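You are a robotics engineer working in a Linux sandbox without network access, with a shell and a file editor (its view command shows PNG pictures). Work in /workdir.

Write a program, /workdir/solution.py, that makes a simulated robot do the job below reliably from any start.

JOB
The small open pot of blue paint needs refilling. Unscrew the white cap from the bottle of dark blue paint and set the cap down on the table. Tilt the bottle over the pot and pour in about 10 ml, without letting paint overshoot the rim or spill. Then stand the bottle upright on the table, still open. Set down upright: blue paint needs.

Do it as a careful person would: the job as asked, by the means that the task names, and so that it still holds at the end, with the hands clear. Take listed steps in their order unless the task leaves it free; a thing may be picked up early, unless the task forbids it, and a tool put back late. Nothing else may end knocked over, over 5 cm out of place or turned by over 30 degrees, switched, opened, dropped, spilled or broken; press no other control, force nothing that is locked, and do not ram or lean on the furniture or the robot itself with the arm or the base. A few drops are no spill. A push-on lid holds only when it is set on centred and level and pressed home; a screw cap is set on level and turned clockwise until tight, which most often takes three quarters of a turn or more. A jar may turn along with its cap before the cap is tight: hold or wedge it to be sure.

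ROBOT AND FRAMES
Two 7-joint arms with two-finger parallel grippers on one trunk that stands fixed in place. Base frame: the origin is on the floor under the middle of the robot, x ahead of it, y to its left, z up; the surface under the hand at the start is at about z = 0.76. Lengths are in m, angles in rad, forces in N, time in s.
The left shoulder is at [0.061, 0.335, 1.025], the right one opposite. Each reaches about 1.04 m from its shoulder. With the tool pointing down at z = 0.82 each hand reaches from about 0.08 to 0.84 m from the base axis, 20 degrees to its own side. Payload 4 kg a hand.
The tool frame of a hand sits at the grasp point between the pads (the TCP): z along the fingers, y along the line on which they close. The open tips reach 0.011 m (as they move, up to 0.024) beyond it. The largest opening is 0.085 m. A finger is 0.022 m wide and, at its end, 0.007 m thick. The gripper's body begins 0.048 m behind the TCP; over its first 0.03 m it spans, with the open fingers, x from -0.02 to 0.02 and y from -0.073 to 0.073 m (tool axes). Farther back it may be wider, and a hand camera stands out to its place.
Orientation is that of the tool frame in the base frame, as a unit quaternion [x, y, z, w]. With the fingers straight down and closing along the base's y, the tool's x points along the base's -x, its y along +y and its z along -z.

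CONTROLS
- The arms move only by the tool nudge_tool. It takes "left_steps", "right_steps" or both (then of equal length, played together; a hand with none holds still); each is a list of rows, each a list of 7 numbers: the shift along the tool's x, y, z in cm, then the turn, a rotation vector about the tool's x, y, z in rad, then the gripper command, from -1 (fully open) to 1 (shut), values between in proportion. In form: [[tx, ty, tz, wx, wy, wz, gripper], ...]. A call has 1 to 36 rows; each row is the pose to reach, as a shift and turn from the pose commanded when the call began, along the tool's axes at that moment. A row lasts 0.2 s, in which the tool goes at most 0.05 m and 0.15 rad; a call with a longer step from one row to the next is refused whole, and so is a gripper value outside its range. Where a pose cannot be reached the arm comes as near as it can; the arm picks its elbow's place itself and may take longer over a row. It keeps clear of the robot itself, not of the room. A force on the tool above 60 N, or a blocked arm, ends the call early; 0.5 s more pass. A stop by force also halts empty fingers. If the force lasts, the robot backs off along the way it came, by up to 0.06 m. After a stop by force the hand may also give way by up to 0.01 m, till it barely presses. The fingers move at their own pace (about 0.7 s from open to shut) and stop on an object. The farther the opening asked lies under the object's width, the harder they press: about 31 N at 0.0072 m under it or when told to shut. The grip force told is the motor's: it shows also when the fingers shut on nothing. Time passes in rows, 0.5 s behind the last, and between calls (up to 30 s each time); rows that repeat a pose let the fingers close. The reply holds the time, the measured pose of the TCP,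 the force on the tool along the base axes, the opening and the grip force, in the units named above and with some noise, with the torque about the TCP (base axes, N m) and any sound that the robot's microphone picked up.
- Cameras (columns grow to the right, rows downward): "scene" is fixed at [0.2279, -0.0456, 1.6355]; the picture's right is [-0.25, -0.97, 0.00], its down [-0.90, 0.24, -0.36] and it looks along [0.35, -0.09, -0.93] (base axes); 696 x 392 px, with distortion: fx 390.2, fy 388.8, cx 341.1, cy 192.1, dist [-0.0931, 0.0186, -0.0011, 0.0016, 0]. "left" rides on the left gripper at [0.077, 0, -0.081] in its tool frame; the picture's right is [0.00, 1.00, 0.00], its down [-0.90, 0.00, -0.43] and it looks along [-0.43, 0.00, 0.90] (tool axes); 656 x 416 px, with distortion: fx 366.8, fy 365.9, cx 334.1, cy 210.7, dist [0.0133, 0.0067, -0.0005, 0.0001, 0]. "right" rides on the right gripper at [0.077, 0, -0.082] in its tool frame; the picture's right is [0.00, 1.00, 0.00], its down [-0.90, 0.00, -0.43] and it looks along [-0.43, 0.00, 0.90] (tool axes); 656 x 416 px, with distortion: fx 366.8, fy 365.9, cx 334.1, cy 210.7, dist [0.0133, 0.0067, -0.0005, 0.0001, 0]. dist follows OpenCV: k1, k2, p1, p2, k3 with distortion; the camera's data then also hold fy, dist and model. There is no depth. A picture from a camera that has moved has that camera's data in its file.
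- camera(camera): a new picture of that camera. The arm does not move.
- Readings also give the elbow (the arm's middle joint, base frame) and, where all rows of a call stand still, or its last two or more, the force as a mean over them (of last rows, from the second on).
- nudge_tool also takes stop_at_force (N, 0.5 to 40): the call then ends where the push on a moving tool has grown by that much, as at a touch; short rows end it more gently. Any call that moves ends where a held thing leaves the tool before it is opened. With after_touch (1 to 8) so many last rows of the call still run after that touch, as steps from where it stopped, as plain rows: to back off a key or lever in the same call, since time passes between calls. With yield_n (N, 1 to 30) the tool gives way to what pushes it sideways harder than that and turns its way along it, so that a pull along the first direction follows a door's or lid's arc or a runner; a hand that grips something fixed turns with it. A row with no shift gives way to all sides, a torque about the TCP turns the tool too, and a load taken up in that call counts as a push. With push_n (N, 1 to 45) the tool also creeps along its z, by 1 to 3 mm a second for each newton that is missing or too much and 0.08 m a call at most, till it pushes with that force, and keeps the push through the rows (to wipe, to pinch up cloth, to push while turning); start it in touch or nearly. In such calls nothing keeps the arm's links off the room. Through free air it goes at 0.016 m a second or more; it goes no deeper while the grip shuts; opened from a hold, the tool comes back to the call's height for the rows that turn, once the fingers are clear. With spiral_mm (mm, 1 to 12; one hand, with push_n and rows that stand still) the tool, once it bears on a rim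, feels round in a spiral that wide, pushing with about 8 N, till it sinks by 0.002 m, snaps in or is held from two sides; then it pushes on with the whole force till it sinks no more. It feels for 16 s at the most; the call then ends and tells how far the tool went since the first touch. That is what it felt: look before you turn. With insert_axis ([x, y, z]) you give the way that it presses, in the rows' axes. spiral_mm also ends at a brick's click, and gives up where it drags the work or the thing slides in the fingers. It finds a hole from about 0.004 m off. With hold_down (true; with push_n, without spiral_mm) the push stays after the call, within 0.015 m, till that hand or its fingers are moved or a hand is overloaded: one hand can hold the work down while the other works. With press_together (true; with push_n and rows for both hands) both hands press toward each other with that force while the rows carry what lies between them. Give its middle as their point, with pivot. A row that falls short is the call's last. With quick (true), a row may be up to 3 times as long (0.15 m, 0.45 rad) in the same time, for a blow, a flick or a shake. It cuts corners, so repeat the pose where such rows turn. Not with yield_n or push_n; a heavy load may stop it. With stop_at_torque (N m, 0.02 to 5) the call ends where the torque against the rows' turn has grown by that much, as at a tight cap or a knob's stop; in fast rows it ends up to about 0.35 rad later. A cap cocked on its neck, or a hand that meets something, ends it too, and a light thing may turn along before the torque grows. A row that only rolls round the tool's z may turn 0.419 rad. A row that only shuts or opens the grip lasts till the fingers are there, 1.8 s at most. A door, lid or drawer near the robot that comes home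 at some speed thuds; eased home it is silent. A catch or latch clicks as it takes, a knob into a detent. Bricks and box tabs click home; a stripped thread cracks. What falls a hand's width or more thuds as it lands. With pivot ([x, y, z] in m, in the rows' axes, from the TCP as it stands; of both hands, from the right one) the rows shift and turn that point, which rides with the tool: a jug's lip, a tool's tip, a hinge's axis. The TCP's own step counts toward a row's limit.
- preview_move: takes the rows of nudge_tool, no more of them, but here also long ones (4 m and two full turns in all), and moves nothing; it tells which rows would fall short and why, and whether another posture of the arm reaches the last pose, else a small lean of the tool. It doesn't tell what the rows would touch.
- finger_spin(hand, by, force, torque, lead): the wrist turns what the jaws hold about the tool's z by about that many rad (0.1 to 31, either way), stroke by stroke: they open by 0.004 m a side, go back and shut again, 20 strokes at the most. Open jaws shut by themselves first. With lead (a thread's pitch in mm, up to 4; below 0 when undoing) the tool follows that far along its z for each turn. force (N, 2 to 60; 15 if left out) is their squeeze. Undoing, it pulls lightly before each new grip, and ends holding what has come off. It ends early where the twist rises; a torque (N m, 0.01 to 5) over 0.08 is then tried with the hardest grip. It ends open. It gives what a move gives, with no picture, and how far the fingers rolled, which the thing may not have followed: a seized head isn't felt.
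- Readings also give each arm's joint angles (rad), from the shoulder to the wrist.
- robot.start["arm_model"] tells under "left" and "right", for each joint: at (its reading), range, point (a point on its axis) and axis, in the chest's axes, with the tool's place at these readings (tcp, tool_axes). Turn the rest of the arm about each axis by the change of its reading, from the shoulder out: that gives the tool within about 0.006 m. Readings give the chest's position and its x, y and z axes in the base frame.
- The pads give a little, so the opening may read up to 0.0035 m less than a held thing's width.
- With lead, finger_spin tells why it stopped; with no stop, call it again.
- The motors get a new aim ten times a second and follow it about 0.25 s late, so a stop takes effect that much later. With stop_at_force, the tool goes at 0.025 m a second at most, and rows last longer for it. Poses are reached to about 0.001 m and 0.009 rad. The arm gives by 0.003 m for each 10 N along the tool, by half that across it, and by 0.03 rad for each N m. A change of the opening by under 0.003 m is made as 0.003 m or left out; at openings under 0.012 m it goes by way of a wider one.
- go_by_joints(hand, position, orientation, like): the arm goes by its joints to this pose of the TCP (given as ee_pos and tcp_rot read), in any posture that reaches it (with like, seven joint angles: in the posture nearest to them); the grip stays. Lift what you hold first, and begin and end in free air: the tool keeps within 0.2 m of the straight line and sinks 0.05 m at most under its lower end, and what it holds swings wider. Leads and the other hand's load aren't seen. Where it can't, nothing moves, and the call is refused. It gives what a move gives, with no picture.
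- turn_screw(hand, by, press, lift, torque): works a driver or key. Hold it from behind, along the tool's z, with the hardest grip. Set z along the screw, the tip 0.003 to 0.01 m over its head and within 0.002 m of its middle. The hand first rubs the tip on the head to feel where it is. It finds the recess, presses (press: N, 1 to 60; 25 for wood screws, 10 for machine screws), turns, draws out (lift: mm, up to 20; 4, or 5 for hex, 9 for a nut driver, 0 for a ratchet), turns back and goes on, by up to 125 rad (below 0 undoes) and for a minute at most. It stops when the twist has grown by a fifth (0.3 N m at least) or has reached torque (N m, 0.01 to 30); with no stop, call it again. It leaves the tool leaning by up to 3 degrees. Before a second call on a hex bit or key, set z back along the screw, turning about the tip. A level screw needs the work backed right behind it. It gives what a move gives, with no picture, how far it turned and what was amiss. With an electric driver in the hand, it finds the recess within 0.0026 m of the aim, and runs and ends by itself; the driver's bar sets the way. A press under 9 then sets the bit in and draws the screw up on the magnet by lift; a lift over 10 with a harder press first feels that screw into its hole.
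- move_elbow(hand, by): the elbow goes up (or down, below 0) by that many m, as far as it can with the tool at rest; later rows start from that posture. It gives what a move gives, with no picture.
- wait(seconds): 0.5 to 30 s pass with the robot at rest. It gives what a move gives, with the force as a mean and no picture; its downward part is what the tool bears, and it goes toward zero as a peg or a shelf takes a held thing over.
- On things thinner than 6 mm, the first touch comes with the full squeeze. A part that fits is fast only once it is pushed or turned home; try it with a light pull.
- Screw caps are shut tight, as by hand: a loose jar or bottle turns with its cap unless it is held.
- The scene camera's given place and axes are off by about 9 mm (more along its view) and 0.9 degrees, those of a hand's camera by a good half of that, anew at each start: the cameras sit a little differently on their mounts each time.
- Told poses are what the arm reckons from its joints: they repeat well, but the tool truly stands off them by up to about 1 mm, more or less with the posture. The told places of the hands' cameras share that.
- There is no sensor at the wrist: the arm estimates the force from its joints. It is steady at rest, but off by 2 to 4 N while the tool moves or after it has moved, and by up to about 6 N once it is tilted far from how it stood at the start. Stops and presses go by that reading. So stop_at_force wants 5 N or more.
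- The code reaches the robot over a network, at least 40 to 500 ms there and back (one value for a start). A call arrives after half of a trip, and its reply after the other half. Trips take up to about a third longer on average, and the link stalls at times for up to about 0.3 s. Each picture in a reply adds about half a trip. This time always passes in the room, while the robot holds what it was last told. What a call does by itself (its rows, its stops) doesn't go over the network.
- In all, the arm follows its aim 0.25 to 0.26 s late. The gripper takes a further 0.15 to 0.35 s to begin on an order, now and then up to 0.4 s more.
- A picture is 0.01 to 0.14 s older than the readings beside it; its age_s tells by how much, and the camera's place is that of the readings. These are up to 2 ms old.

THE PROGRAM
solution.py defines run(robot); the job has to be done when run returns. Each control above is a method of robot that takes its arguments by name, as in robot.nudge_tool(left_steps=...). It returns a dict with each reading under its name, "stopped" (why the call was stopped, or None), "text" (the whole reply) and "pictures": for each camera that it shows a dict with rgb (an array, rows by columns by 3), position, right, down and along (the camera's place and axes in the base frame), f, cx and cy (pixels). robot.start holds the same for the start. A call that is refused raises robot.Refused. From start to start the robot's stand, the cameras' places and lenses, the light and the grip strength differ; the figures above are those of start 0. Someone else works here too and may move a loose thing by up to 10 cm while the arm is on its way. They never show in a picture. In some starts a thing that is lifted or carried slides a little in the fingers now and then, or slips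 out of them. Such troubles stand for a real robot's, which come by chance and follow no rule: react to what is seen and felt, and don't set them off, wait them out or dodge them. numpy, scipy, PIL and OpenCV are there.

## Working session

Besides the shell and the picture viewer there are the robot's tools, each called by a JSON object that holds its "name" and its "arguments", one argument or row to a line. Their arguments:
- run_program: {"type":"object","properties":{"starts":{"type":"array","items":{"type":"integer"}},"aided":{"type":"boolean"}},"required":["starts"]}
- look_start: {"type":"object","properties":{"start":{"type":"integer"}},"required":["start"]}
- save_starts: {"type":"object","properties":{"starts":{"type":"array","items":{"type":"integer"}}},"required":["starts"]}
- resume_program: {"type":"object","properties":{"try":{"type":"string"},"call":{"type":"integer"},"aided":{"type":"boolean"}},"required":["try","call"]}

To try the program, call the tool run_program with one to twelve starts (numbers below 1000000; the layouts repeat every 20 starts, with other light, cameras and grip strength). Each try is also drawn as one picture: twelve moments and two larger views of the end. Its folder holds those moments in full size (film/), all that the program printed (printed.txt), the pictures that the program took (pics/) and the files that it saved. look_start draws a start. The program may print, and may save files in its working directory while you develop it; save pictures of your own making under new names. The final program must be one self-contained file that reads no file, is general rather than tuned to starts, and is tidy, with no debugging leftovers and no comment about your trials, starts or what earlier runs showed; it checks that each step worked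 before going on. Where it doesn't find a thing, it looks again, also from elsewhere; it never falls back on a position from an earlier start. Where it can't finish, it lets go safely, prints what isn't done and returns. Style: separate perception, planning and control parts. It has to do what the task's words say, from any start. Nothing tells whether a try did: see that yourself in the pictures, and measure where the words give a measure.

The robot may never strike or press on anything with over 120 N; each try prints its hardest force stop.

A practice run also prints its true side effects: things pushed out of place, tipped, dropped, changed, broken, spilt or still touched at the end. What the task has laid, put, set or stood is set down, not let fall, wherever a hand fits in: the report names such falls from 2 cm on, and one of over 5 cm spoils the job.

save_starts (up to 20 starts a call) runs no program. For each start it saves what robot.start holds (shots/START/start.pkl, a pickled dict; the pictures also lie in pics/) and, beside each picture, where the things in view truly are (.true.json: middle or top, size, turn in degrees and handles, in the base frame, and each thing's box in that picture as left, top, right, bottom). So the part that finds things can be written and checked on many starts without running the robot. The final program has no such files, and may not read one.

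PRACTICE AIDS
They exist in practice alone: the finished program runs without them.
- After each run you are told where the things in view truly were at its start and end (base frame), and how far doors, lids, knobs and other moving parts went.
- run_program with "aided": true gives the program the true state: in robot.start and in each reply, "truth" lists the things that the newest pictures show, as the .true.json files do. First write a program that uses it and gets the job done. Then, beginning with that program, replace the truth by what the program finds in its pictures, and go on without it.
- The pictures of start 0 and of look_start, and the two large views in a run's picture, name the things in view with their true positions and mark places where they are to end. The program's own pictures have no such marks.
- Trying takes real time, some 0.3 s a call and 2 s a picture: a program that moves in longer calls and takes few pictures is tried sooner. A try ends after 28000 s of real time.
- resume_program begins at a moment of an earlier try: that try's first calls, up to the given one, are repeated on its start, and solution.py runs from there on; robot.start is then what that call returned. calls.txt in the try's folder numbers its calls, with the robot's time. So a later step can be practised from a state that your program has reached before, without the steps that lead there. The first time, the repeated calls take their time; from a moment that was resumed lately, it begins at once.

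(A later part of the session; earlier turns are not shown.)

{"name": "run_program", "arguments": {
  "starts": [0,1,2,3,4,5,6,7,8,9],
  "aided": true
}}

```text
start 0: the program ran to its end; ended at 254 s after 145 calls; force stops 0; side effects: none; picture: runs/011_start0/film.png
truly, at the start (base frame, m): blue paint bottle middle [0.49, 0.0, 0.81], turned -90.0 degrees; blue paint pot middle [0.49, -0.15, 0.774], turned -90.0 degrees; craft table top [0.72, -0.15, 0.76], turned -90.0 degrees; paint bottle cap middle [0.49, 0.0, 0.856], turned -90.0 degrees; small mixing cup middle [0.645, 0.195, 0.78], turned -90.0 degrees; bare oval cement stone middle [0.65, 0.31, 0.769], turned -102.0 degrees; pink pot lid middle [0.75, 0.185, 0.784], turned -90.0 degrees; left table drawer middle [0.519, 0.23, 0.659], slid to 0.0 (shut 0.0, open 0.32); paint bottle cap middle [0.815, 0.075, 0.856], turned -78.0 degrees; pink paint pot middle [0.75, 0.185, 0.773], turned -90.0 degrees; wooden stirring stick middle [0.703, 0.27, 0.761], turned -94.0 degrees; teal pot lid middle [0.765, 0.26, 0.784], turned -90.0 degrees; white paint bottle middle [0.815, 0.075, 0.81], turned -78.0 degrees; teal paint pot middle [0.765, 0.26, 0.773], turned -90.0 degrees
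truly, at the end (base frame, m): blue paint bottle middle [0.488, 0.0, 0.81], turned -90.0 degrees; blue paint pot middle [0.49, -0.15, 0.774], turned -90.0 degrees; craft table top [0.72, -0.15, 0.76], turned -90.0 degrees; paint bottle cap middle [0.488, 0.0, 0.859], turned -41.0 degrees; small mixing cup middle [0.645, 0.195, 0.78], turned -90.0 degrees; turntable plate middle [0.68, -0.42, 0.788], turned to -0.0 degrees (shut 0.0, open 360.0); slate blue oval stone middle [0.728, -0.17, 0.77], turned -87.0 degrees; bare oval cement stone middle [0.65, 0.31, 0.769], turned -102.0 degrees; painting turntable middle [0.68, -0.42, 0.77], turned -90.0 degrees; left table drawer middle [0.519, 0.23, 0.659], slid to 0.0 (shut 0.0, open 0.32); pink pot lid middle [0.75, 0.185, 0.784], turned -90.0 degrees; cotton swab middle [0.741, -0.335, 0.762], turned -100.0 degrees; wooden stirring stick middle [0.703, 0.27, 0.761], turned -94.0 degrees; pink paint pot middle [0.75, 0.185, 0.773], turned -90.0 degrees; paper towel middle [0.738, -0.138, 0.76], its own corners [[0.607, 0.01, 0.76], [0.589, -0.269, 0.76], [0.869, -0.287, 0.76], [0.887, -0.007, 0.76]], 100% lying open; cotton swab middle [0.763, -0.335, 0.762], turned -93.0 degrees
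truly, parts that move: left table drawer slides from 0 (shut) to 320 (open) mm: 0 at the start, 0 to 0 on the way, 0 at the end; turntable plate turns from 0 (shut) to 360 (open) degrees: -0 at the start, -0 to -0 on the way, -0 at the end; right table drawer slides from 0 (shut) to 320 (open) mm: 0 at the start, 0 to 0 on the way, 0 at the end
!! inject ('capdrop', 0.0)
!! dose -0.01
!! dose 0.02
!! dose 0.04
!! dose 0.04
Not done: the cap isn't set down on the table; 0.0 ml are poured, not 10; too little paint came out

start 1: the program ran to its end; ended at 155 s after 161 calls; force stops 0; side effects: none; picture: runs/011_start1/film.png
truly, at the start (base frame, m): blue paint bottle middle [0.59, 0.05, 0.81], turned -90.0 degrees; blue paint pot middle [0.59, -0.1, 0.774], turned -90.0 degrees; craft table top [0.82, -0.1, 0.76], turned -90.0 degrees; paint bottle cap middle [0.59, 0.05, 0.856], turned -90.0 degrees; small mixing cup middle [0.745, 0.245, 0.78], turned -90.0 degrees; bare oval cement stone middle [0.75, 0.36, 0.769], turned -102.0 degrees; left table drawer middle [0.619, 0.28, 0.659], slid to 0.0 (shut 0.0, open 0.32); wooden stirring stick middle [0.803, 0.32, 0.761], turned -94.0 degrees
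truly, at the end (base frame, m): blue paint bottle middle [0.59, 0.05, 0.81], turned -90.0 degrees; blue paint pot middle [0.59, -0.1, 0.774], turned -90.0 degrees; craft table top [0.82, -0.1, 0.76], turned -90.0 degrees; paint bottle cap middle [0.516, -0.055, 0.767], turned -108.0 degrees; small mixing cup middle [0.745, 0.245, 0.78], turned -90.0 degrees; turntable plate middle [0.78, -0.37, 0.788], turned to -0.0 degrees (shut 0.0, open 360.0); slate blue oval stone middle [0.828, -0.12, 0.77], turned -87.0 degrees; painting turntable middle [0.78, -0.37, 0.77], turned -90.0 degrees; pink pot lid middle [0.85, 0.235, 0.784], turned -90.0 degrees; cotton swab middle [0.841, -0.285, 0.762], turned -100.0 degrees; wooden stirring stick middle [0.803, 0.32, 0.761], turned -94.0 degrees; pink paint pot middle [0.85, 0.235, 0.773], turned -90.0 degrees; paper towel middle [0.838, -0.088, 0.76], its own corners [[0.707, 0.061, 0.76], [0.689, -0.219, 0.76], [0.969, -0.237, 0.76], [0.987, 0.043, 0.76]], 100% lying open; cotton swab middle [0.863, -0.285, 0.762], turned -93.0 degrees; paint bottle cap middle [0.915, 0.125, 0.856], turned -78.0 degrees; cotton swab middle [0.885, -0.285, 0.762], turned -86.0 degrees
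truly, parts that move: left table drawer slides from 0 (shut) to 320 (open) mm: 0 at the start, 0 to 0 on the way, 0 at the end; turntable plate turns from 0 (shut) to 360 (open) degrees: -0 at the start, -0 to -0 on the way, -0 at the end
!! inject ('capdrop', 0.6)
!! dose 10.07
Done: 10.1 ml poured.

start 2: the program ran to its end; ended at 172 s after 156 calls; force stops 0; side effects: none; picture: runs/011_start2/film.png
truly, at the start (base frame, m): blue paint bottle middle [0.54, 0.05, 0.81], turned -90.0 degrees; blue paint pot middle [0.54, -0.1, 0.774], turned -90.0 degrees; craft table top [0.77, -0.1, 0.76], turned -90.0 degrees; paint bottle cap middle [0.54, 0.05, 0.856], turned -90.0 degrees; turntable plate middle [0.73, -0.37, 0.788], turned to -0.0 degrees (shut 0.0, open 360.0); painting turntable middle [0.73, -0.37, 0.77], turned -90.0 degrees; small mixing cup middle [0.695, 0.245, 0.78], turned -90.0 degrees; cotton swab middle [0.791, -0.285, 0.762], turned -100.0 degrees; slate blue oval stone middle [0.778, -0.12, 0.77], turned -87.0 degrees; cotton swab middle [0.813, -0.285, 0.762], turned -93.0 degrees; black round stone middle [0.7, -0.53, 0.77], turned -82.0 degrees; paper towel middle [0.788, -0.088, 0.76], its own corners [[0.657, 0.06, 0.76], [0.639, -0.219, 0.76], [0.919, -0.237, 0.76], [0.937, 0.043, 0.76]], 100% lying open; cotton swab middle [0.835, -0.285, 0.762], turned -86.0 degrees
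truly, at the end (base frame, m): blue paint bottle middle [0.541, 0.05, 0.81], turned -90.0 degrees; blue paint pot middle [0.54, -0.1, 0.774], turned -90.0 degrees; craft table top [0.77, -0.1, 0.76], turned -90.0 degrees; paint bottle cap middle [0.451, -0.046, 0.767], turned -89.0 degrees; small mixing cup middle [0.695, 0.245, 0.78], turned -90.0 degrees; turntable plate middle [0.73, -0.37, 0.788], turned to -0.0 degrees (shut 0.0, open 360.0); slate blue oval stone middle [0.778, -0.12, 0.77], turned -87.0 degrees; bare oval cement stone middle [0.7, 0.36, 0.769], turned -102.0 degrees; pink pot lid middle [0.8, 0.235, 0.784], turned -90.0 degrees; painting turntable middle [0.73, -0.37, 0.77], turned -90.0 degrees; wooden stirring stick middle [0.753, 0.32, 0.761], turned -94.0 degrees; pink paint pot middle [0.8, 0.235, 0.773], turned -90.0 degrees; cotton swab middle [0.791, -0.285, 0.762], turned -100.0 degrees; paper towel middle [0.788, -0.088, 0.76], its own corners [[0.657, 0.06, 0.76], [0.639, -0.219, 0.76], [0.919, -0.237, 0.76], [0.937, 0.043, 0.76]], 100% lying open; paint bottle cap middle [0.865, 0.125, 0.856], turned -78.0 degrees; cotton swab middle [0.813, -0.285, 0.762], turned -93.0 degrees
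truly, parts that move: turntable plate turns from 0 (shut) to 360 (open) degrees: -0 at the start, -0 to -0 on the way, -0 at the end
!! inject ('caplow',)
!! dose 10.62
Done: 10.6 ml poured.

start 3: the program ran to its end; ended at 157 s after 96 calls; force stops 0; side effects: paint blue tipped; spilled 4 ml or g; something was spilt; picture: runs/011_start3/film.png
truly, at the start (base frame, m): blue paint bottle middle [0.49, 0.0, 0.81], turned -90.0 degrees; blue paint pot middle [0.49, -0.15, 0.774], turned -90.0 degrees; craft table top [0.72, -0.15, 0.76], turned -90.0 degrees; paint bottle cap middle [0.49, 0.0, 0.856], turned -90.0 degrees; small mixing cup middle [0.645, 0.195, 0.78], turned -90.0 degrees; bare oval cement stone middle [0.65, 0.31, 0.769], turned -102.0 degrees; wooden stirring stick middle [0.703, 0.27, 0.761], turned -94.0 degrees; pink pot lid middle [0.75, 0.185, 0.784], turned -90.0 degrees; pink paint pot middle [0.75, 0.185, 0.773], turned -90.0 degrees; paint bottle cap middle [0.815, 0.075, 0.856], turned -78.0 degrees; teal pot lid middle [0.765, 0.26, 0.784], turned -90.0 degrees; rough round cement cast middle [0.655, 0.41, 0.77], turned -60.0 degrees
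truly, at the end (base frame, m): blue paint bottle middle [0.491, -0.038, 0.777], turned 166.0 degrees; blue paint pot middle [0.49, -0.15, 0.774], turned -90.0 degrees; craft table top [0.72, -0.15, 0.76], turned -90.0 degrees; small mixing cup middle [0.645, 0.195, 0.78], turned -90.0 degrees; bare oval cement stone middle [0.65, 0.31, 0.769], turned -102.0 degrees; paint bottle cap middle [0.417, -0.105, 0.767], turned -89.0 degrees; wooden stirring stick middle [0.703, 0.27, 0.761], turned -94.0 degrees; pink pot lid middle [0.75, 0.185, 0.784], turned -90.0 degrees; pink paint pot middle [0.75, 0.185, 0.773], turned -90.0 degrees; teal pot lid middle [0.765, 0.26, 0.784], turned -90.0 degrees; rough round cement cast middle [0.655, 0.41, 0.77], turned -60.0 degrees; teal paint pot middle [0.765, 0.26, 0.773], turned -90.0 degrees; paint bottle cap middle [0.815, 0.075, 0.856], turned -78.0 degrees; yellow pot lid middle [0.775, 0.335, 0.784], turned -90.0 degrees; yellow paint pot middle [0.775, 0.335, 0.773], turned -90.0 degrees; white paint bottle middle [0.815, 0.075, 0.81], turned -78.0 degrees
truly, parts that move: turntable plate turns from 0 (shut) to 360 (open) degrees: -0 at the start, -0 to -0 on the way, -0 at the end
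!! inject ('botdrop', 0)
!! dose 10.65
Not done: the bottle doesn't stand upright; the bottle is out of reach

start 4: the program ran to its end; ended at 25 s after 12 calls; force stops 0; side effects: none; picture: runs/011_start4/film.png
truly, at the start (base frame, m): blue paint bottle middle [0.59, 0.05, 0.81], turned -90.0 degrees; blue paint pot middle [0.59, -0.1, 0.774], turned -90.0 degrees; craft table top [0.82, -0.1, 0.76], turned -90.0 degrees; paint bottle cap middle [0.59, 0.05, 0.856], turned -90.0 degrees; turntable plate middle [0.78, -0.37, 0.788], turned to -0.0 degrees (shut 0.0, open 360.0); painting turntable middle [0.78, -0.37, 0.77], turned -90.0 degrees
truly, at the end (base frame, m): blue paint bottle middle [0.591, 0.15, 0.81], turned -90.0 degrees; blue paint pot middle [0.59, -0.1, 0.774], turned -90.0 degrees; craft table top [0.82, -0.1, 0.76], turned -90.0 degrees; paint bottle cap middle [0.591, 0.15, 0.856], turned -90.0 degrees; small mixing cup middle [0.745, 0.245, 0.78], turned -90.0 degrees; left table drawer middle [0.619, 0.28, 0.659], slid to 0.0 (shut 0.0, open 0.32); pink pot lid middle [0.85, 0.235, 0.784], turned -90.0 degrees; bare oval cement stone middle [0.75, 0.36, 0.769], turned -102.0 degrees; pink paint pot middle [0.85, 0.235, 0.773], turned -90.0 degrees; wooden stirring stick middle [0.803, 0.32, 0.761], turned -94.0 degrees; paint bottle cap middle [0.915, 0.125, 0.856], turned -78.0 degrees; white paint bottle middle [0.915, 0.125, 0.81], turned -78.0 degrees; teal pot lid middle [0.865, 0.31, 0.784], turned -90.0 degrees; teal paint pot middle [0.865, 0.31, 0.773], turned -90.0 degrees; paint palette middle [0.868, -0.028, 0.767], turned -96.0 degrees; paper towel middle [0.838, -0.088, 0.76], its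 own corners [[0.707, 0.06, 0.76], [0.689, -0.219, 0.76], [0.969, -0.237, 0.76], [0.987, 0.043, 0.76]], 100% lying open
truly, parts that move: turntable plate turns from 0 (shut) to 360 (open) degrees: -0 at the start, -0 to -0 on the way, -0 at the end; left table drawer slides from 0 (shut) to 320 (open) mm: 0 at the start, 0 to 0 on the way, 0 at the end
!! inject ('bottle', 0.0, 0.1)
Not done: the cap isn't off; the cap isn't set down on the table; 0.0 ml are poured, not 10; the right hand can't get where it has to go

start 5: the program ran to its end; ended at 217 s after 140 calls; force stops 0; side effects: none; picture: runs/011_start5/film.png
truly, at the start (base frame, m): blue paint bottle middle [0.54, 0.05, 0.81], turned -90.0 degrees; blue paint pot middle [0.54, -0.1, 0.774], turned -90.0 degrees; craft table top [0.77, -0.1, 0.76], turned -90.0 degrees; paint bottle cap middle [0.54, 0.05, 0.856], turned -90.0 degrees; turntable plate middle [0.73, -0.37, 0.788], turned to -0.0 degrees (shut 0.0, open 360.0); painting turntable middle [0.73, -0.37, 0.77], turned -90.0 degrees; slate blue oval stone middle [0.778, -0.12, 0.77], turned -87.0 degrees; cotton swab middle [0.791, -0.285, 0.762], turned -100.0 degrees; paper towel middle [0.788, -0.088, 0.76], its own corners [[0.657, 0.061, 0.76], [0.639, -0.219, 0.76], [0.919, -0.237, 0.76], [0.937, 0.043, 0.76]], 100% lying open; cotton swab middle [0.813, -0.285, 0.762], turned -93.0 degrees; small mixing cup middle [0.695, 0.245, 0.78], turned -90.0 degrees; cotton swab middle [0.835, -0.285, 0.762], turned -86.0 degrees
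truly, at the end (base frame, m): blue paint bottle middle [0.46, 0.014, 0.81], turned -100.0 degrees; blue paint pot middle [0.54, -0.1, 0.774], turned -90.0 degrees; craft table top [0.77, -0.1, 0.76], turned -90.0 degrees; paint bottle cap middle [0.445, -0.115, 0.767], turned -91.0 degrees; slate blue oval stone middle [0.778, -0.12, 0.77], turned -87.0 degrees; turntable plate middle [0.73, -0.37, 0.788], turned to -0.0 degrees (shut 0.0, open 360.0); small mixing cup middle [0.695, 0.245, 0.78], turned -90.0 degrees; painting turntable middle [0.73, -0.37, 0.77], turned -90.0 degrees; cotton swab middle [0.791, -0.285, 0.762], turned -100.0 degrees; paper towel middle [0.788, -0.088, 0.76], its own corners [[0.657, 0.061, 0.76], [0.639, -0.219, 0.76], [0.919, -0.237, 0.76], [0.937, 0.043, 0.76]], 100% lying open; cotton swab middle [0.813, -0.285, 0.762], turned -93.0 degrees; cotton swab middle [0.835, -0.285, 0.762], turned -86.0 degrees; pink and white dotting tool middle [0.853, -0.156, 0.766], turned 4.0 degrees; paint palette middle [0.818, -0.028, 0.767], turned -96.0 degrees; bare oval cement stone middle [0.7, 0.36, 0.769], turned -102.0 degrees; pink pot lid middle [0.8, 0.235, 0.784], turned -90.0 degrees
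truly, parts that move: turntable plate turns from 0 (shut) to 360 (open) degrees: -0 at the start, -0 to -0 on the way, -0 at the end
!! inject ('bottle', -0.08, -0.03)
!! dose 10.18
Done: 10.2 ml poured.

start 6: the program ran to its end; ended at 211 s after 134 calls; force stops 0; side effects: pot blue was pushed out of place; picture: runs/011_start6/film.png
truly, at the start (base frame, m): blue paint bottle middle [0.49, 0.0, 0.81], turned -90.0 degrees; blue paint pot middle [0.49, -0.15, 0.774], turned -90.0 degrees; craft table top [0.72, -0.15, 0.76], turned -90.0 degrees; paint bottle cap middle [0.49, 0.0, 0.856], turned -90.0 degrees; small mixing cup middle [0.645, 0.195, 0.78], turned -90.0 degrees; turntable plate middle [0.68, -0.42, 0.788], turned to -0.0 degrees (shut 0.0, open 360.0); slate blue oval stone middle [0.728, -0.17, 0.77], turned -87.0 degrees; painting turntable middle [0.68, -0.42, 0.77], turned -90.0 degrees; cotton swab middle [0.741, -0.335, 0.762], turned -100.0 degrees; paper towel middle [0.738, -0.138, 0.76], its own corners [[0.607, 0.01, 0.76], [0.589, -0.269, 0.76], [0.869, -0.287, 0.76], [0.887, -0.007, 0.76]], 100% lying open; cotton swab middle [0.763, -0.335, 0.762], turned -93.0 degrees; bare oval cement stone middle [0.65, 0.31, 0.769], turned -102.0 degrees; pink pot lid middle [0.75, 0.185, 0.784], turned -90.0 degrees; cotton swab middle [0.785, -0.335, 0.762], turned -86.0 degrees; paint bottle cap middle [0.815, 0.075, 0.856], turned -78.0 degrees; pink and white dotting tool middle [0.803, -0.206, 0.766], turned 4.0 degrees
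truly, at the end (base frame, m): blue paint bottle middle [0.492, 0.0, 0.81], turned -89.0 degrees; blue paint pot middle [0.49, -0.25, 0.774], turned -90.0 degrees; craft table top [0.72, -0.15, 0.76], turned -90.0 degrees; small mixing cup middle [0.645, 0.195, 0.78], turned -90.0 degrees; turntable plate middle [0.68, -0.42, 0.788], turned to -0.0 degrees (shut 0.0, open 360.0); painting turntable middle [0.68, -0.42, 0.77], turned -90.0 degrees; paint bottle cap middle [0.415, -0.106, 0.767], turned -89.0 degrees; cotton swab middle [0.741, -0.335, 0.762], turned -100.0 degrees; bare oval cement stone middle [0.65, 0.31, 0.769], turned -102.0 degrees; pink pot lid middle [0.75, 0.185, 0.784], turned -90.0 degrees; wooden stirring stick middle [0.703, 0.27, 0.761], turned -94.0 degrees; pink paint pot middle [0.75, 0.185, 0.773], turned -90.0 degrees; cotton swab middle [0.763, -0.335, 0.762], turned -93.0 degrees; black round stone middle [0.65, -0.58, 0.77], turned -82.0 degrees; paint bottle cap middle [0.815, 0.075, 0.856], turned -78.0 degrees; slate blue oval stone middle [0.728, -0.17, 0.77], turned -87.0 degrees
truly, parts that move: turntable plate turns from 0 (shut) to 360 (open) degrees: -0 at the start, -0 to -0 on the way, -0 at the end
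!! inject ('pot', 0, -0.1)
!! dose 10.24
Done: 10.2 ml poured.

start 7: the program ran to its end; ended at 172 s after 150 calls; force stops 0; side effects: pot blue was pushed out of place; picture: runs/011_start7/film.png
truly, at the start (base frame, m): blue paint bottle middle [0.59, 0.05, 0.81], turned -90.0 degrees; blue paint pot middle [0.59, -0.1, 0.774], turned -90.0 degrees; craft table top [0.82, -0.1, 0.76], turned -90.0 degrees; paint bottle cap middle [0.59, 0.05, 0.856], turned -90.0 degrees; small mixing cup middle [0.745, 0.245, 0.78], turned -90.0 degrees; bare oval cement stone middle [0.75, 0.36, 0.769], turned -102.0 degrees; left table drawer middle [0.619, 0.28, 0.659], slid to 0.0 (shut 0.0, open 0.32); wooden stirring stick middle [0.803, 0.32, 0.761], turned -94.0 degrees; pink pot lid middle [0.85, 0.235, 0.784], turned -90.0 degrees; pink paint pot middle [0.85, 0.235, 0.773], turned -90.0 degrees; rough round cement cast middle [0.755, 0.46, 0.77], turned -60.0 degrees; teal pot lid middle [0.865, 0.31, 0.784], turned -90.0 degrees; paint bottle cap middle [0.915, 0.125, 0.856], turned -78.0 degrees
truly, at the end (base frame, m): blue paint bottle middle [0.59, 0.052, 0.81], turned -90.0 degrees; blue paint pot middle [0.57, -0.03, 0.774], turned -90.0 degrees; craft table top [0.82, -0.1, 0.76], turned -90.0 degrees; paint bottle cap middle [0.513, -0.06, 0.767], turned -90.0 degrees; small mixing cup middle [0.745, 0.245, 0.78], turned -90.0 degrees; bare oval cement stone middle [0.75, 0.36, 0.769], turned -102.0 degrees; slate blue oval stone middle [0.828, -0.12, 0.77], turned -87.0 degrees; pink pot lid middle [0.85, 0.235, 0.784], turned -90.0 degrees; wooden stirring stick middle [0.803, 0.32, 0.761], turned -94.0 degrees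; paper towel middle [0.838, -0.088, 0.76], its own corners [[0.707, 0.06, 0.76], [0.689, -0.219, 0.76], [0.969, -0.237, 0.76], [0.987, 0.043, 0.76]], 100% lying open; pink paint pot middle [0.85, 0.235, 0.773], turned -90.0 degrees; paint bottle cap middle [0.915, 0.125, 0.856], turned -78.0 degrees; teal pot lid middle [0.865, 0.31, 0.784], turned -90.0 degrees; turntable plate middle [0.78, -0.37, 0.788], turned to -0.0 degrees (shut 0.0, open 360.0); paint palette middle [0.868, -0.028, 0.767], turned -96.0 degrees; teal paint pot middle [0.865, 0.31, 0.773], turned -90.0 degrees
truly, parts that move: left table drawer slides from 0 (shut) to 320 (open) mm: 0 at the start, 0 to 0 on the way, 0 at the end; turntable plate turns from 0 (shut) to 360 (open) degrees: -0 at the start, -0 to -0 on the way, -0 at the end
!! inject ('pot', -0.02, 0.075)
!! dose 9.25
Done: 9.3 ml poured.

start 8: the program ran to its end; ended at 234 s after 175 calls; force stops 0; side effects: pot blue was pushed out of place; picture: runs/011_start8/film.png
truly, at the start (base frame, m): blue paint bottle middle [0.54, 0.05, 0.81], turned -90.0 degrees; blue paint pot middle [0.54, -0.1, 0.774], turned -90.0 degrees; craft table top [0.77, -0.1, 0.76], turned -90.0 degrees; paint bottle cap middle [0.54, 0.05, 0.856], turned -90.0 degrees; small mixing cup middle [0.695, 0.245, 0.78], turned -90.0 degrees; bare oval cement stone middle [0.7, 0.36, 0.769], turned -102.0 degrees; pink pot lid middle [0.8, 0.235, 0.784], turned -90.0 degrees; wooden stirring stick middle [0.753, 0.32, 0.761], turned -94.0 degrees; pink paint pot middle [0.8, 0.235, 0.773], turned -90.0 degrees; paint bottle cap middle [0.865, 0.125, 0.856], turned -78.0 degrees; teal pot lid middle [0.815, 0.31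, 0.784], turned -90.0 degrees; teal paint pot middle [0.815, 0.31, 0.773], turned -90.0 degrees; rough round cement cast middle [0.705, 0.46, 0.77], turned -60.0 degrees; white paint bottle middle [0.865, 0.125, 0.81], turned -78.0 degrees; yellow pot lid middle [0.825, 0.385, 0.784], turned -90.0 degrees; yellow paint pot middle [0.825, 0.385, 0.773], turned -90.0 degrees
truly, at the end (base frame, m): blue paint bottle middle [0.539, 0.051, 0.81], turned -90.0 degrees; blue paint pot middle [0.601, -0.159, 0.774], turned -90.0 degrees; craft table top [0.77, -0.1, 0.76], turned -90.0 degrees; turntable plate middle [0.73, -0.37, 0.788], turned to -0.0 degrees (shut 0.0, open 360.0); small mixing cup middle [0.695, 0.245, 0.78], turned -90.0 degrees; painting turntable middle [0.73, -0.37, 0.77], turned -90.0 degrees; cotton swab middle [0.791, -0.285, 0.762], turned -100.0 degrees; slate blue oval stone middle [0.778, -0.12, 0.77], turned -87.0 degrees; cotton swab middle [0.813, -0.285, 0.762], turned -93.0 degrees; paint bottle cap middle [0.445, -0.04, 0.767], turned -90.0 degrees; cotton swab middle [0.835, -0.285, 0.762], turned -86.0 degrees; bare oval cement stone middle [0.7, 0.36, 0.769], turned -102.0 degrees; paper towel middle [0.788, -0.088, 0.76], its own corners [[0.657, 0.06, 0.76], [0.639, -0.219, 0.76], [0.919, -0.237, 0.76], [0.937, 0.043, 0.76]], 100% lying open; pink pot lid middle [0.8, 0.235, 0.784], turned -90.0 degrees; pink and white dotting tool middle [0.853, -0.156, 0.766], turned 4.0 degrees; wooden stirring stick middle [0.753, 0.32, 0.761], turned -94.0 degrees
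truly, parts that move: turntable plate turns from 0 (shut) to 360 (open) degrees: -0 at the start, -0 to -0 on the way, -0 at the end
!! inject ('potlate', 0.06, -0.06)
!! dose 0.00
!! dose 12.67
Not done: 12.7 ml are poured, not 10

start 9: the program ran to its end; ended at 184 s after 153 calls; force stops 0; side effects: none; picture: runs/011_start9/film.png
truly, at the start (base frame, m): blue paint bottle middle [0.49, 0.0, 0.81], turned -90.0 degrees; blue paint pot middle [0.49, -0.15, 0.774], turned -90.0 degrees; craft table top [0.72, -0.15, 0.76], turned -90.0 degrees; paint bottle cap middle [0.49, 0.0, 0.856], turned -90.0 degrees; small mixing cup middle [0.645, 0.195, 0.78], turned -90.0 degrees; turntable plate middle [0.68, -0.42, 0.788], turned to -0.0 degrees (shut 0.0, open 360.0); slate blue oval stone middle [0.728, -0.17, 0.77], turned -87.0 degrees; cotton swab middle [0.741, -0.335, 0.762], turned -100.0 degrees; bare oval cement stone middle [0.65, 0.31, 0.769], turned -102.0 degrees; cotton swab middle [0.763, -0.335, 0.762], turned -93.0 degrees; paper towel middle [0.738, -0.138, 0.76], its own corners [[0.607, 0.01, 0.76], [0.589, -0.269, 0.76], [0.869, -0.287, 0.76], [0.887, -0.007, 0.76]], 100% lying open; pink pot lid middle [0.75, 0.185, 0.784], turned -90.0 degrees; wooden stirring stick middle [0.703, 0.27, 0.761], turned -94.0 degrees
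truly, at the end (base frame, m): blue paint bottle middle [0.51, -0.044, 0.81], turned -90.0 degrees; blue paint pot middle [0.49, -0.15, 0.774], turned -90.0 degrees; craft table top [0.72, -0.15, 0.76], turned -90.0 degrees; paint bottle cap middle [0.406, -0.12, 0.767], turned -90.0 degrees; small mixing cup middle [0.645, 0.195, 0.78], turned -90.0 degrees; turntable plate middle [0.68, -0.42, 0.788], turned to -0.0 degrees (shut 0.0, open 360.0); slate blue oval stone middle [0.728, -0.17, 0.77], turned -87.0 degrees; painting turntable middle [0.68, -0.42, 0.77], turned -90.0 degrees; pink pot lid middle [0.75, 0.185, 0.784], turned -90.0 degrees; paint bottle cap middle [0.815, 0.075, 0.856], turned -78.0 degrees; pink paint pot middle [0.75, 0.185, 0.773], turned -90.0 degrees; cotton swab middle [0.741, -0.335, 0.762], turned -100.0 degrees; paper towel middle [0.738, -0.138, 0.76], its own corners [[0.607, 0.01, 0.76], [0.589, -0.269, 0.76], [0.869, -0.287, 0.76], [0.887, -0.007, 0.76]], 100% lying open; wooden stirring stick middle [0.703, 0.27, 0.761], turned -94.0 degrees; cotton swab middle [0.763, -0.335, 0.762], turned -93.0 degrees; white paint bottle middle [0.815, 0.075, 0.81], turned -78.0 degrees
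truly, parts that move: turntable plate turns from 0 (shut) to 360 (open) degrees: -0 at the start, -0 to -0 on the way, -0 at the end
!! inject ('bottle', 0.02, -0.085)
!! dose 10.08
Done: 10.1 ml poured.
```

```bash
cd /workdir/runs; grep -v "cam \|GAUGE" 011_start3/log.txt | sed -n '/INJECT drop/,$p' | cut -c1-190 | sed 's/ q .*[0-9]  / /' | grep -v "measure_grip.*-17" | head -150
```

```text
== INJECT drop
#33 nudge_ left n=3 t=84.3 [491.4   1.5 835.4] w=85.1 F [-0.3, -3.7, 0.3] 
      TRUE blue paint bottle (0.49, 0.0, 0.81) 0
#34 nudge_ left n=1 t=86.1 [491.4   1.6 835.4] w=33.7 F [-0.3, -3.7, 0.6] 
#35 preview every row is in reach
#36 nudge_ left n=13 t=89.9 [ 526.9 -116.9  833.8] w=33.7 F [-0.1, -1.4, -1.1] 
      TRUE blue paint bottle (0.54, -0.105, 0.816) 50
== dose
#37 wait left n=0 t=91.2 [ 526.6 -116.9  833.5] w=33.7 F [-0.2, -1.3, -1.3] 
      TRUE blue paint bottle (0.54, -0.105, 0.815) 50
#38 wait left n=0 t=92.5 [ 526.7 -116.9  833.6] w=33.7 F [-0.1, -1.4, -1.2] 
      TRUE blue paint bottle (0.54, -0.105, 0.816) 50
      TRUE blue paint bottle (0.54, -0.105, 0.815) 50
#42 wait left n=0 t=95.2 [ 526.6 -116.9  833.6] w=33.7 F [-0.1, -1.3, -1.1] 
    measure_grip [-49.1   0.1  22.4] z[ 87.  -0. -49.]
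#45 nudge_ left n=3 t=97.8 [ 521.3 -124.   832.6] w=33.7 F [-0.9, -1.7, -0.9] 
      TRUE blue paint bottle (0.537, -0.106, 0.823) 73
    measure_grip [-40.2   0.3  24.1] z[ 82.  -0. -57.]
#48 nudge_ left n=2 t=100.2 [ 527.3 -118.8  827.8] w=33.7 F [-1.3, -2.1, 0.2] 
      TRUE blue paint bottle (0.543, -0.099, 0.822) 82
      TRUE blue paint bottle (0.543, -0.1, 0.822) 82
      TRUE blue paint bottle (0.543, -0.1, 0.821) 82
    measure_grip [-40.2   0.3  24.1] z[ 82.  -0. -57.]
#51 nudge_ left n=1 t=102.4 [ 528.7 -117.2  824.6] w=33.7 F [-1.7, -2.1, -0.4] 
      TRUE blue paint bottle (0.545, -0.098, 0.821) 86
    measure_grip [-40.2   0.3  24.1] z[ 82.  -0. -57.]
#54 nudge_ left n=1 t=104.8 [ 529.6 -116.3  823.1] w=33.7 F [-1.8, -1.7, -0.1] 
      TRUE blue paint bottle (0.546, -0.096, 0.821) 90
      TRUE blue paint bottle (0.546, -0.097, 0.821) 90
    measure_grip [-40.2   0.3  24.1] z[ 82.  -0. -57.]
#57 nudge_ left n=1 t=107.1 [ 530.3 -115.   823.5] w=33.7 F [-2.3, -1.0, -0.1] 
      TRUE blue paint bottle (0.546, -0.095, 0.823) 94
      TRUE blue paint bottle (0.546, -0.096, 0.823) 94
    measure_grip [-59.5   0.2  35. ] z[ 84.  -0. -54.]
#60 nudge_ left n=1 t=109.3 [ 515.3 -127.6  827.8] w=33.7 F [-0.9, -0.2, -0.4] 
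      TRUE blue paint bottle (0.532, -0.108, 0.828) 96
      TRUE blue paint bottle (0.532, -0.11, 0.829) 96
      TRUE blue paint bottle (0.532, -0.11, 0.828) 96
    measure_grip [-59.5   0.2  35. ] z[ 84.  -0. -54.]
#63 nudge_ left n=1 t=111.6 [ 514.9 -128.5  829.2] w=33.7 F [-1.4, -0.4, -0.4] 
      TRUE blue paint bottle (0.532, -0.109, 0.831) 100
      TRUE blue paint bottle (0.531, -0.109, 0.831) 100
      TRUE blue paint bottle (0.531, -0.109, 0.83) 100
      TRUE blue paint bottle (0.531, -0.109, 0.831) 100
#69 nudge_ left n=4 t=115.7 [ 512.2 -131.1  844.8] w=33.7 F [-2.1, -0.9, -0.1] 
      TRUE blue paint bottle (0.527, -0.112, 0.836) 75
#70 wait left n=0 t=119.5 [ 512.2 -131.1  844.2] w=33.7 F [-2.4, -0.8, -0.2] 
      TRUE blue paint bottle (0.527, -0.112, 0.835) 75
#71 wait left n=0 t=120.8 [ 512.2 -131.1  844.3] w=33.7 F [-2.2, -0.8, -0.2] 
      TRUE blue paint bottle (0.528, -0.112, 0.835) 75
#72 wait left n=0 t=122.2 [ 512.2 -131.1  844.2] w=33.7 F [-2.3, -1.0, -0.1] 
#76 wait left n=0 t=124.9 [ 512.2 -131.1  844.3] w=33.7 F [-2.3, -0.9, -0.1] 
!! dose 10.65
== lower_bottle
#77 nudge_ left n=1 t=125.9 [ 511.9 -132.   846.3] w=33.7 F [-0.9, -0.3, -0.3] 
      TRUE blue paint bottle (0.527, -0.114, 0.836) 72
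#78 preview every row is in reach
#79 nudge_ left n=13 t=129.7 [491.4  -1.2 860. ] w=33.7 F [-1.3, -3.0, -0.1] 
      TRUE blue paint bottle (0.49, 0.007, 0.836) 23
      TRUE blue paint bottle (0.49, 0.007, 0.835) 23
    measure_grip [-59.5   0.2  35. ] z[ 84.  -0. -54.]
#81 nudge_ left n=5 t=132.0 [491.9  -1.6 837.5] w=33.7 F [-0.8, -2.6, 0.6] 
      TRUE blue paint bottle (0.491, 0.007, 0.813) 23
#82 nudge_ left n=14 t=133.9 [491.2  -2.2 834.8] w=33.7 F [-1.0, -1.8, 1.6] q -0.35 1.08 -0.81 1.87 -0.89 0.39 2.33 stopped in row 5 (left hand): the force on the tool changed by as much as 
      TRUE blue paint bottle (0.49, 0.006, 0.811) 23
#83 wait left n=0 t=135.2 [491.3  -2.2 834.8] w=33.7 F [-1.0, -1.9, 1.7] 
== leave_bottle
== release_bottle
#84 nudge_ left n=1 t=137.0 [491.3  -1.9 834.9] w=85.1 F [-0.7, -1.8, 1.2] 
      TRUE blue paint bottle (0.491, -0.038, 0.777) 90
#85 nudge_ left n=9 t=139.5 [491.6 100.1 949.5] w=85.1 F [-1.1, -1.6, -0.5] 
#86 nudge_ left n=1 t=140.5 [491.5  99.6 949.3] w=85.1 F [-1.2, -1.8, -0.5] 
== search
    wears_cap True
    fit_bottle None
    wears_cap True
    fit_bottle None
    fit_bottle None
    fit_bottle None
    fit_bottle None
    fit_bottle None
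    wears_cap False
    fit_bottle None
    fit_bottle None
    fit_bottle None
    wears_cap False
    fit_bottle None
    wears_cap True
    fit_bottle None
    fit_bottle None
    fit_bottle None
    fit_bottle None
    find_bottle None
    fit_bottle None
    fit_bottle None
    wears_cap False
    fit_bottle ([492.2  15.3 777.4] z[  -1. -100.    0.], 0.9939)
    find_bottle ([492.2  15.3 777.4] z[  -1. -100.    0.], 0.9939)
   raised leave_bottle Slipped('the bottle keeps falling over')
== abandon_bottle
== release_bottle
#89 nudge_ left n=7 t=145.6 [ 491.5  201.  1014.9] w=85.1 F [-1.0, -2.7, 0.6] 
#90 nudge_ left n=1 t=146.6 [ 491.5  200.5 1014.4] w=85.1 F [-0.8, -2.9, 0.6] 
#91 nudge_ right n=19 t=151.3 [ 457.8 -159.3 1089.7] w=85.1 F [0.0, 0.2, -1.2] 
== search
    wears_cap True
    fit_bottle None
    fit_bottle None
    fit_bottle None
    fit_bottle None
    fit_bottle None
    wears_cap False
    fit_bottle None
    fit_bottle None
    wears_cap True
    fit_bottle ([491.9 -48.5 777.4] z[ 30. -95.   0.], 0.7124)
    fit_bottle None
    wears_cap False
    fit_bottle ([489.6 -33.1 777.4] z[ 28. -96.   0.], 0.7468)
    fit_bottle None
    fit_bottle None
    fit_bottle None
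    fit_bottle None
    find_bottle None
    wears_cap False
    fit_bottle ([ 475. -149.  760.] z[  0.   0. 100.], 0.7230)
    wears_cap False
    fit_bottle None
    fit_bottle None
    fit_bottle None
    wears_cap False
    fit_bottle ([488.8  13.  777.4] z[   0. -100.    0.], 0.9957)
    fit_bottle None
    fit_bottle None
    find_bottle ([488.8  13.  777.4] z[   0. -100.    0.], 0.9957)
== take_bottle
#94 preview left hand would fall short: row 1, 2, 3, 4 (row 1: the arm would meet the other arm; short by 0.01 m and 0.052 rad; no clear posture reaches the last 
   raised take_bottle Trouble('the bottle is out of reach')
#95 nudge_ right n=1 t=156.0 [ 457.9 -159.6 1089.5] w=85.1 F [-0.2, 0.1, -1.3] 
#96 nudge_ right n=1 t=157.0 [ 457.9 -159.6 1089.5] w=85.1 F [0.0, 0.2, -1.3] 
Not done: the bottle doesn't stand upright; the bottle is out of reach
```

View /workdir/runs/011_start3/film.png

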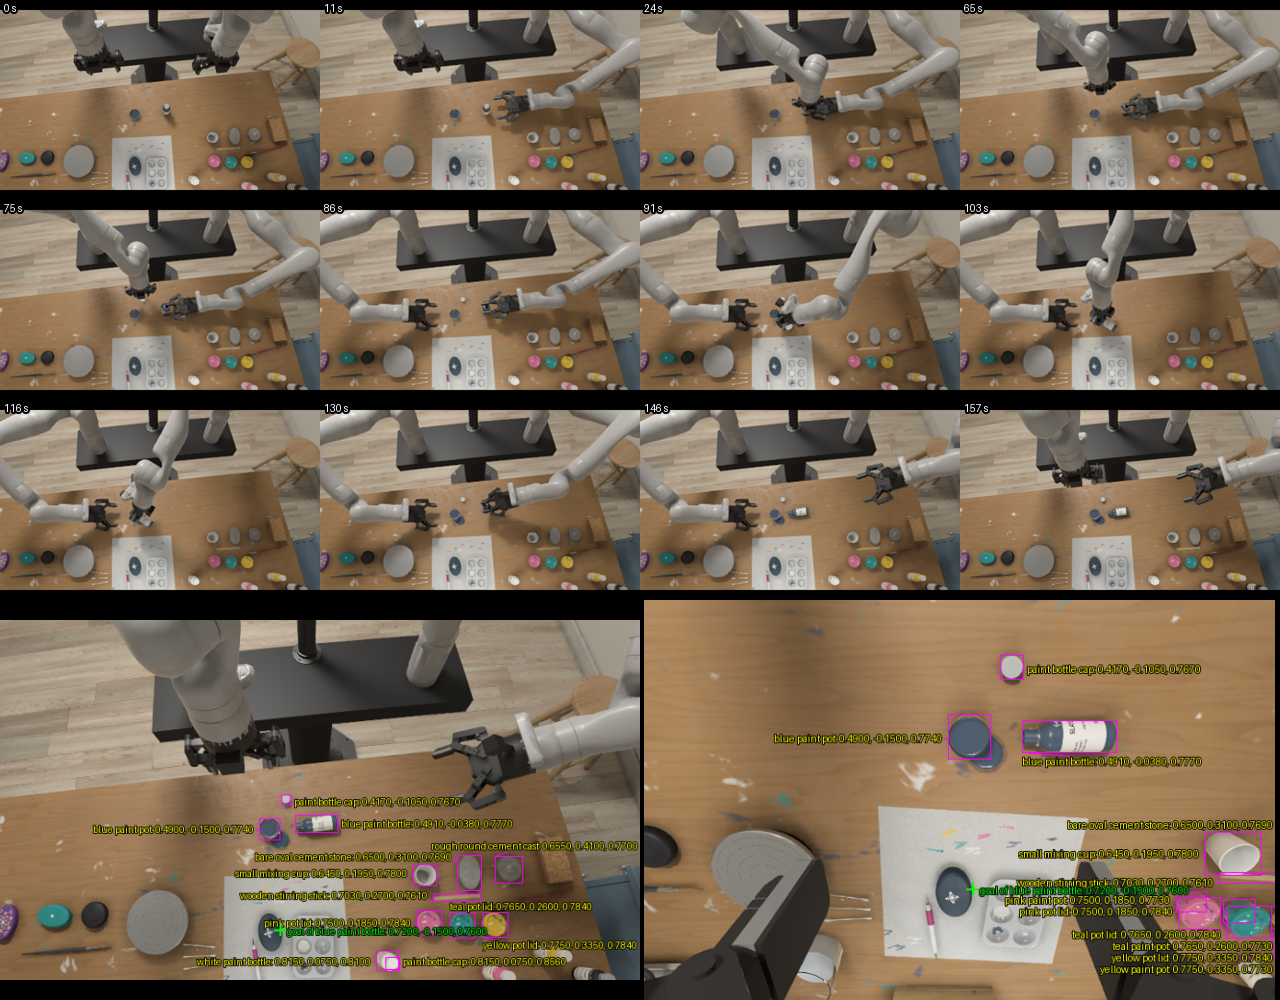

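```bash
cd /workdir/runs; f(){ grep -v "cam \|GAUGE\|wears_cap\|fit_bottle None" 011_start$1/log.txt | cut -c1-230 | sed 's/ q \(-\?[0-9]\.[0-9][0-9] \)\{7\}/ /' ; }; f 9 | sed -n '/INJECT move/,/remove_cap/p'; echo; echo -----; f 5 | sed -n '/INJECT move/,/remove_cap/p'; echo ----; f 4 | sed -n '/INJECT move/,$p'
```

```text
== INJECT move [ 0.5 -0. ] [ 0.  -0.1]
#2 nudge_ right n=12 t=4.1 [485.7  -0.5 920.3] w=85.1 F [-0.3, -0.8, -0.5]  
#3 nudge_ right n=4 t=5.7 [485.9  -1.4 869.8] w=85.1 F [0.9, 0.9, 1.0]  
#4 nudge_ right n=1 t=7.6 [486.1  -1.5 870.5] w=22.4 F [0.9, 1.0, 0.6]  
      TRUE blue paint bottle (0.49, -0.001, 0.81) 1
      TRUE paint bottle cap (0.49, -0.002, 0.856) 1
#5 nudge_ right n=13 t=11.0 [506.6 -86.7 882.8] w=22.4 F [-1.1, 2.6, 0.5]  
      TRUE blue paint bottle (0.51, -0.086, 0.822) 1
      TRUE paint bottle cap (0.51, -0.087, 0.868) 1
#6 nudge_ right n=4 t=12.6 [506.3 -86.1 870.6] w=22.4 F [0.3, 0.8, 2.4]  
      TRUE blue paint bottle (0.51, -0.085, 0.81) 1
      TRUE paint bottle cap (0.51, -0.086, 0.856) 1
#7 nudge_ right n=1 t=14.3 [506.4 -86.2 870.9] w=85.1 F [0.0, 0.9, 3.0]  
      TRUE blue paint bottle (0.51, -0.05, 0.811) 5
      TRUE paint bottle cap (0.51, -0.054, 0.857) 5
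#8 nudge_ right n=2 t=15.4 [506.3 -87.  920.8] w=85.1 F [0.5, 0.6, -1.8]  
      TRUE blue paint bottle (0.51, -0.045, 0.81) 0
      TRUE paint bottle cap (0.51, -0.045, 0.856) 0
#9 nudge_ right n=10 t=18.2 [ 468.6 -274.5 1082.2] w=85.1 F [1.2, 0.7, -0.8]  
== INJECT end
== take_bottle
#10 preview every row is in reach
#11 nudge_ left n=17 t=22.6 [485.6 130.2 954.4] w=85.1 F [-1.2, 0.0, -1.1]  
    measure_mount_error [ 2.2 -5.7  0.8]
== release_bottle
#13 nudge_ left n=7 t=25.2 [485.3 248.2 976.1] w=85.1 F [-1.1, 0.0, 0.6]  
#14 nudge_ left n=1 t=26.2 [485.5 247.7 976. ] w=85.1 F [-1.0, -0.2, 0.5]  
== search
    fit_bottle ([513.1 -38.6 760. ] z[  0.   0. 100.], 0.9767)
    find_bottle ([513.1 -38.6 760. ] z[  0.   0. 100.], 0.9767)
#16 preview every row is in reach
#17 nudge_ left n=7 t=29.2 [512.7  91.7 954.6] w=85.1 F [-1.3, 1.1, 0.7]  
    fit_bottle ([512.4 -42.5 760. ] z[  0.   0. 100.], 0.9729)
#19 nudge_ left n=7 t=31.8 [511.6  77.9 834.7] w=85.1 F [-0.5, 0.6, 1.0]  
    fit_bottle ([511.9 -42.  760. ] z[  0.   0. 100.], 0.9651)
#21 nudge_ left n=4 t=33.9 [511.9   8.1 814.3] w=85.1 F [-0.9, -0.7, -0.6]  
    fit_bottle ([510.8 -42.4 760. ] z[  0.   0. 100.], 0.9690)
#23 nudge_ left n=3 t=35.8 [510.4 -41.9 804.8] w=85.1 F [-0.4, 1.5, 0.5]  
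    fit_bottle ([510.2 -42.9 760. ] z[  0.   0. 100.], 0.9302)
#25 nudge_ left n=1 t=38.0 [510.2 -42.  804.9] w=33.9 F [-0.6, 1.3, 0.8]  
== remove_cap

-----
== INJECT move [0.5 0.1] [-0.1 -0. ]
#2 nudge_ right n=11 t=4.4 [535.5  55.5 920.6] w=85.2 F [-1.6, 0.5, 0.1]  
#3 nudge_ right n=4 t=6.1 [535.5  54.8 870.5] w=85.2 F [0.2, 2.0, 0.3]  
#4 nudge_ right n=1 t=8.3 [535.4  54.8 870.9] w=22.8 F [0.5, 1.5, 0.6]  
      TRUE blue paint bottle (0.54, 0.052, 0.81) 3
      TRUE paint bottle cap (0.54, 0.054, 0.856) 3
#5 nudge_ right n=13 t=11.9 [456.   24.8 883.2] w=23.3 F [-1.2, -0.4, 0.0]  
      TRUE blue paint bottle (0.461, 0.022, 0.823) 3
      TRUE paint bottle cap (0.461, 0.025, 0.869) 3
#6 nudge_ right n=4 t=13.6 [456.2  24.8 871.2] w=23.3 F [-0.9, 0.5, 1.4]  
      TRUE blue paint bottle (0.461, 0.022, 0.811) 3
      TRUE paint bottle cap (0.461, 0.024, 0.857) 3
#7 nudge_ right n=1 t=15.5 [456.2  24.8 871.3] w=85.2 F [-1.0, 0.4, 1.7]  
      TRUE blue paint bottle (0.461, 0.014, 0.81) 0
      TRUE paint bottle cap (0.461, 0.014, 0.856) 0
#8 nudge_ right n=2 t=16.9 [455.1  24.6 921.1] w=85.2 F [-1.3, 0.7, 0.0]  
#9 nudge_ right n=10 t=19.8 [ 501.9 -205.4 1054.7] w=85.2 F [-0.8, 1.1, -1.3]  
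== INJECT end
== take_bottle
#10 preview every row is in reach
#11 nudge_ left n=17 t=24.6 [535.3 185.7 955.1] w=85.2 F [-4.1, -2.7, -3.4]  
    measure_mount_error [ 4.9  5.3 -2. ]
== release_bottle
#13 nudge_ left n=7 t=27.8 [535.7 303.5 976.2] w=85.2 F [-2.8, -2.2, -3.5]  
#14 nudge_ left n=1 t=29.0 [535.6 303.  976.2] w=85.2 F [-3.0, -2.1, -3.5]  
== search
    fit_bottle ([456.2  17.8 760. ] z[  0.   0. 100.], 0.9922)
    find_bottle ([456.2  17.8 760. ] z[  0.   0. 100.], 0.9922)
#16 preview every row is in reach
#17 nudge_ left n=8 t=33.1 [455.4 148.1 954.9] w=85.2 F [-3.7, -2.5, -3.7]  
    fit_bottle ([457.2  15.6 760. ] z[  0.   0. 100.], 0.9884)
#19 nudge_ left n=7 t=36.2 [456.6 135.8 834.7] w=85.2 F [-3.0, -0.8, -2.9]  
    fit_bottle ([458.   15.6 760. ] z[  0.   0. 100.], 0.9806)
#21 nudge_ left n=4 t=38.8 [457.8  65.8 815.1] w=85.2 F [-4.8, -2.3, -1.9]  
    fit_bottle ([459.1  14.9 760. ] z[  0.   0. 100.], 0.9651)
#23 nudge_ left n=3 t=41.2 [459.2  15.2 804.6] w=85.2 F [-2.3, -1.8, -3.4]  
    fit_bottle ([459.7  14.3 760. ] z[  0.   0. 100.], 0.8956)
#25 nudge_ left n=1 t=44.4 [459.1  15.4 805. ] w=34.1 F [-2.0, -1.3, -4.1]  
      TRUE blue paint bottle (0.459, 0.014, 0.81) 0
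      TRUE paint bottle cap (0.459, 0.014, 0.856) 0
== remove_cap
----
== INJECT move [0.6 0. ] [0.  0.1]
#2 nudge_ right n=12 t=3.9 [591.   49.3 920.1] w=85.3 F [-3.4, -1.2, 1.7]  
#3 nudge_ right n=4 t=5.4 [591.1  49.5 870.8] w=85.3 F [-2.0, -2.5, 0.0]  
#4 nudge_ right n=1 t=7.4 [591.1  49.5 871. ] w=22.4 F [-1.7, -2.4, 0.0]  
      TRUE blue paint bottle (0.59, 0.049, 0.81) 1
      TRUE paint bottle cap (0.59, 0.049, 0.856) 1
#5 nudge_ right n=15 t=13.1 [591.2 149.4 883.2] w=22.4 F [-2.8, -1.2, -0.7]  
      TRUE blue paint bottle (0.59, 0.149, 0.822) 1
      TRUE paint bottle cap (0.59, 0.149, 0.868) 1
#6 nudge_ right n=4 t=14.6 [591.6 149.1 871.5] w=22.4 F [-2.6, 0.2, 0.3]  
      TRUE blue paint bottle (0.591, 0.149, 0.81) 0
      TRUE paint bottle cap (0.591, 0.149, 0.856) 0
#7 nudge_ right n=1 t=16.5 [591.6 149.1 871.2] w=85.3 F [-3.0, 0.2, 0.6]  
      TRUE blue paint bottle (0.591, 0.15, 0.81) 0
      TRUE paint bottle cap (0.591, 0.15, 0.856) 0
#8 nudge_ right n=2 t=18.6 [589.8 148.2 897.5] w=85.3 F [-0.6, -2.9, -0.2]  
#9 nudge_ right n=1 t=20.1 [589.4 146.9 907.8] w=85.3 F [-2.0, -4.1, -2.6]  
#10 nudge_ right n=1 t=21.5 [587.9 147.  913.9] w=85.3 F [-2.1, -3.4, -1.9]  
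#11 nudge_ right n=1 t=23.4 [587.8 146.3 922. ] w=85.3 F [-1.4, -2.2, -0.5]  
#12 nudge_ right n=1 t=24.6 [587.5 145.7 924.8] w=85.3 F [-1.9, -2.0, -0.5]  
Not done: the cap isn't off; the cap isn't set down on the table; 0.0 ml are poured, not 10; the right hand can't get where it has to go
```

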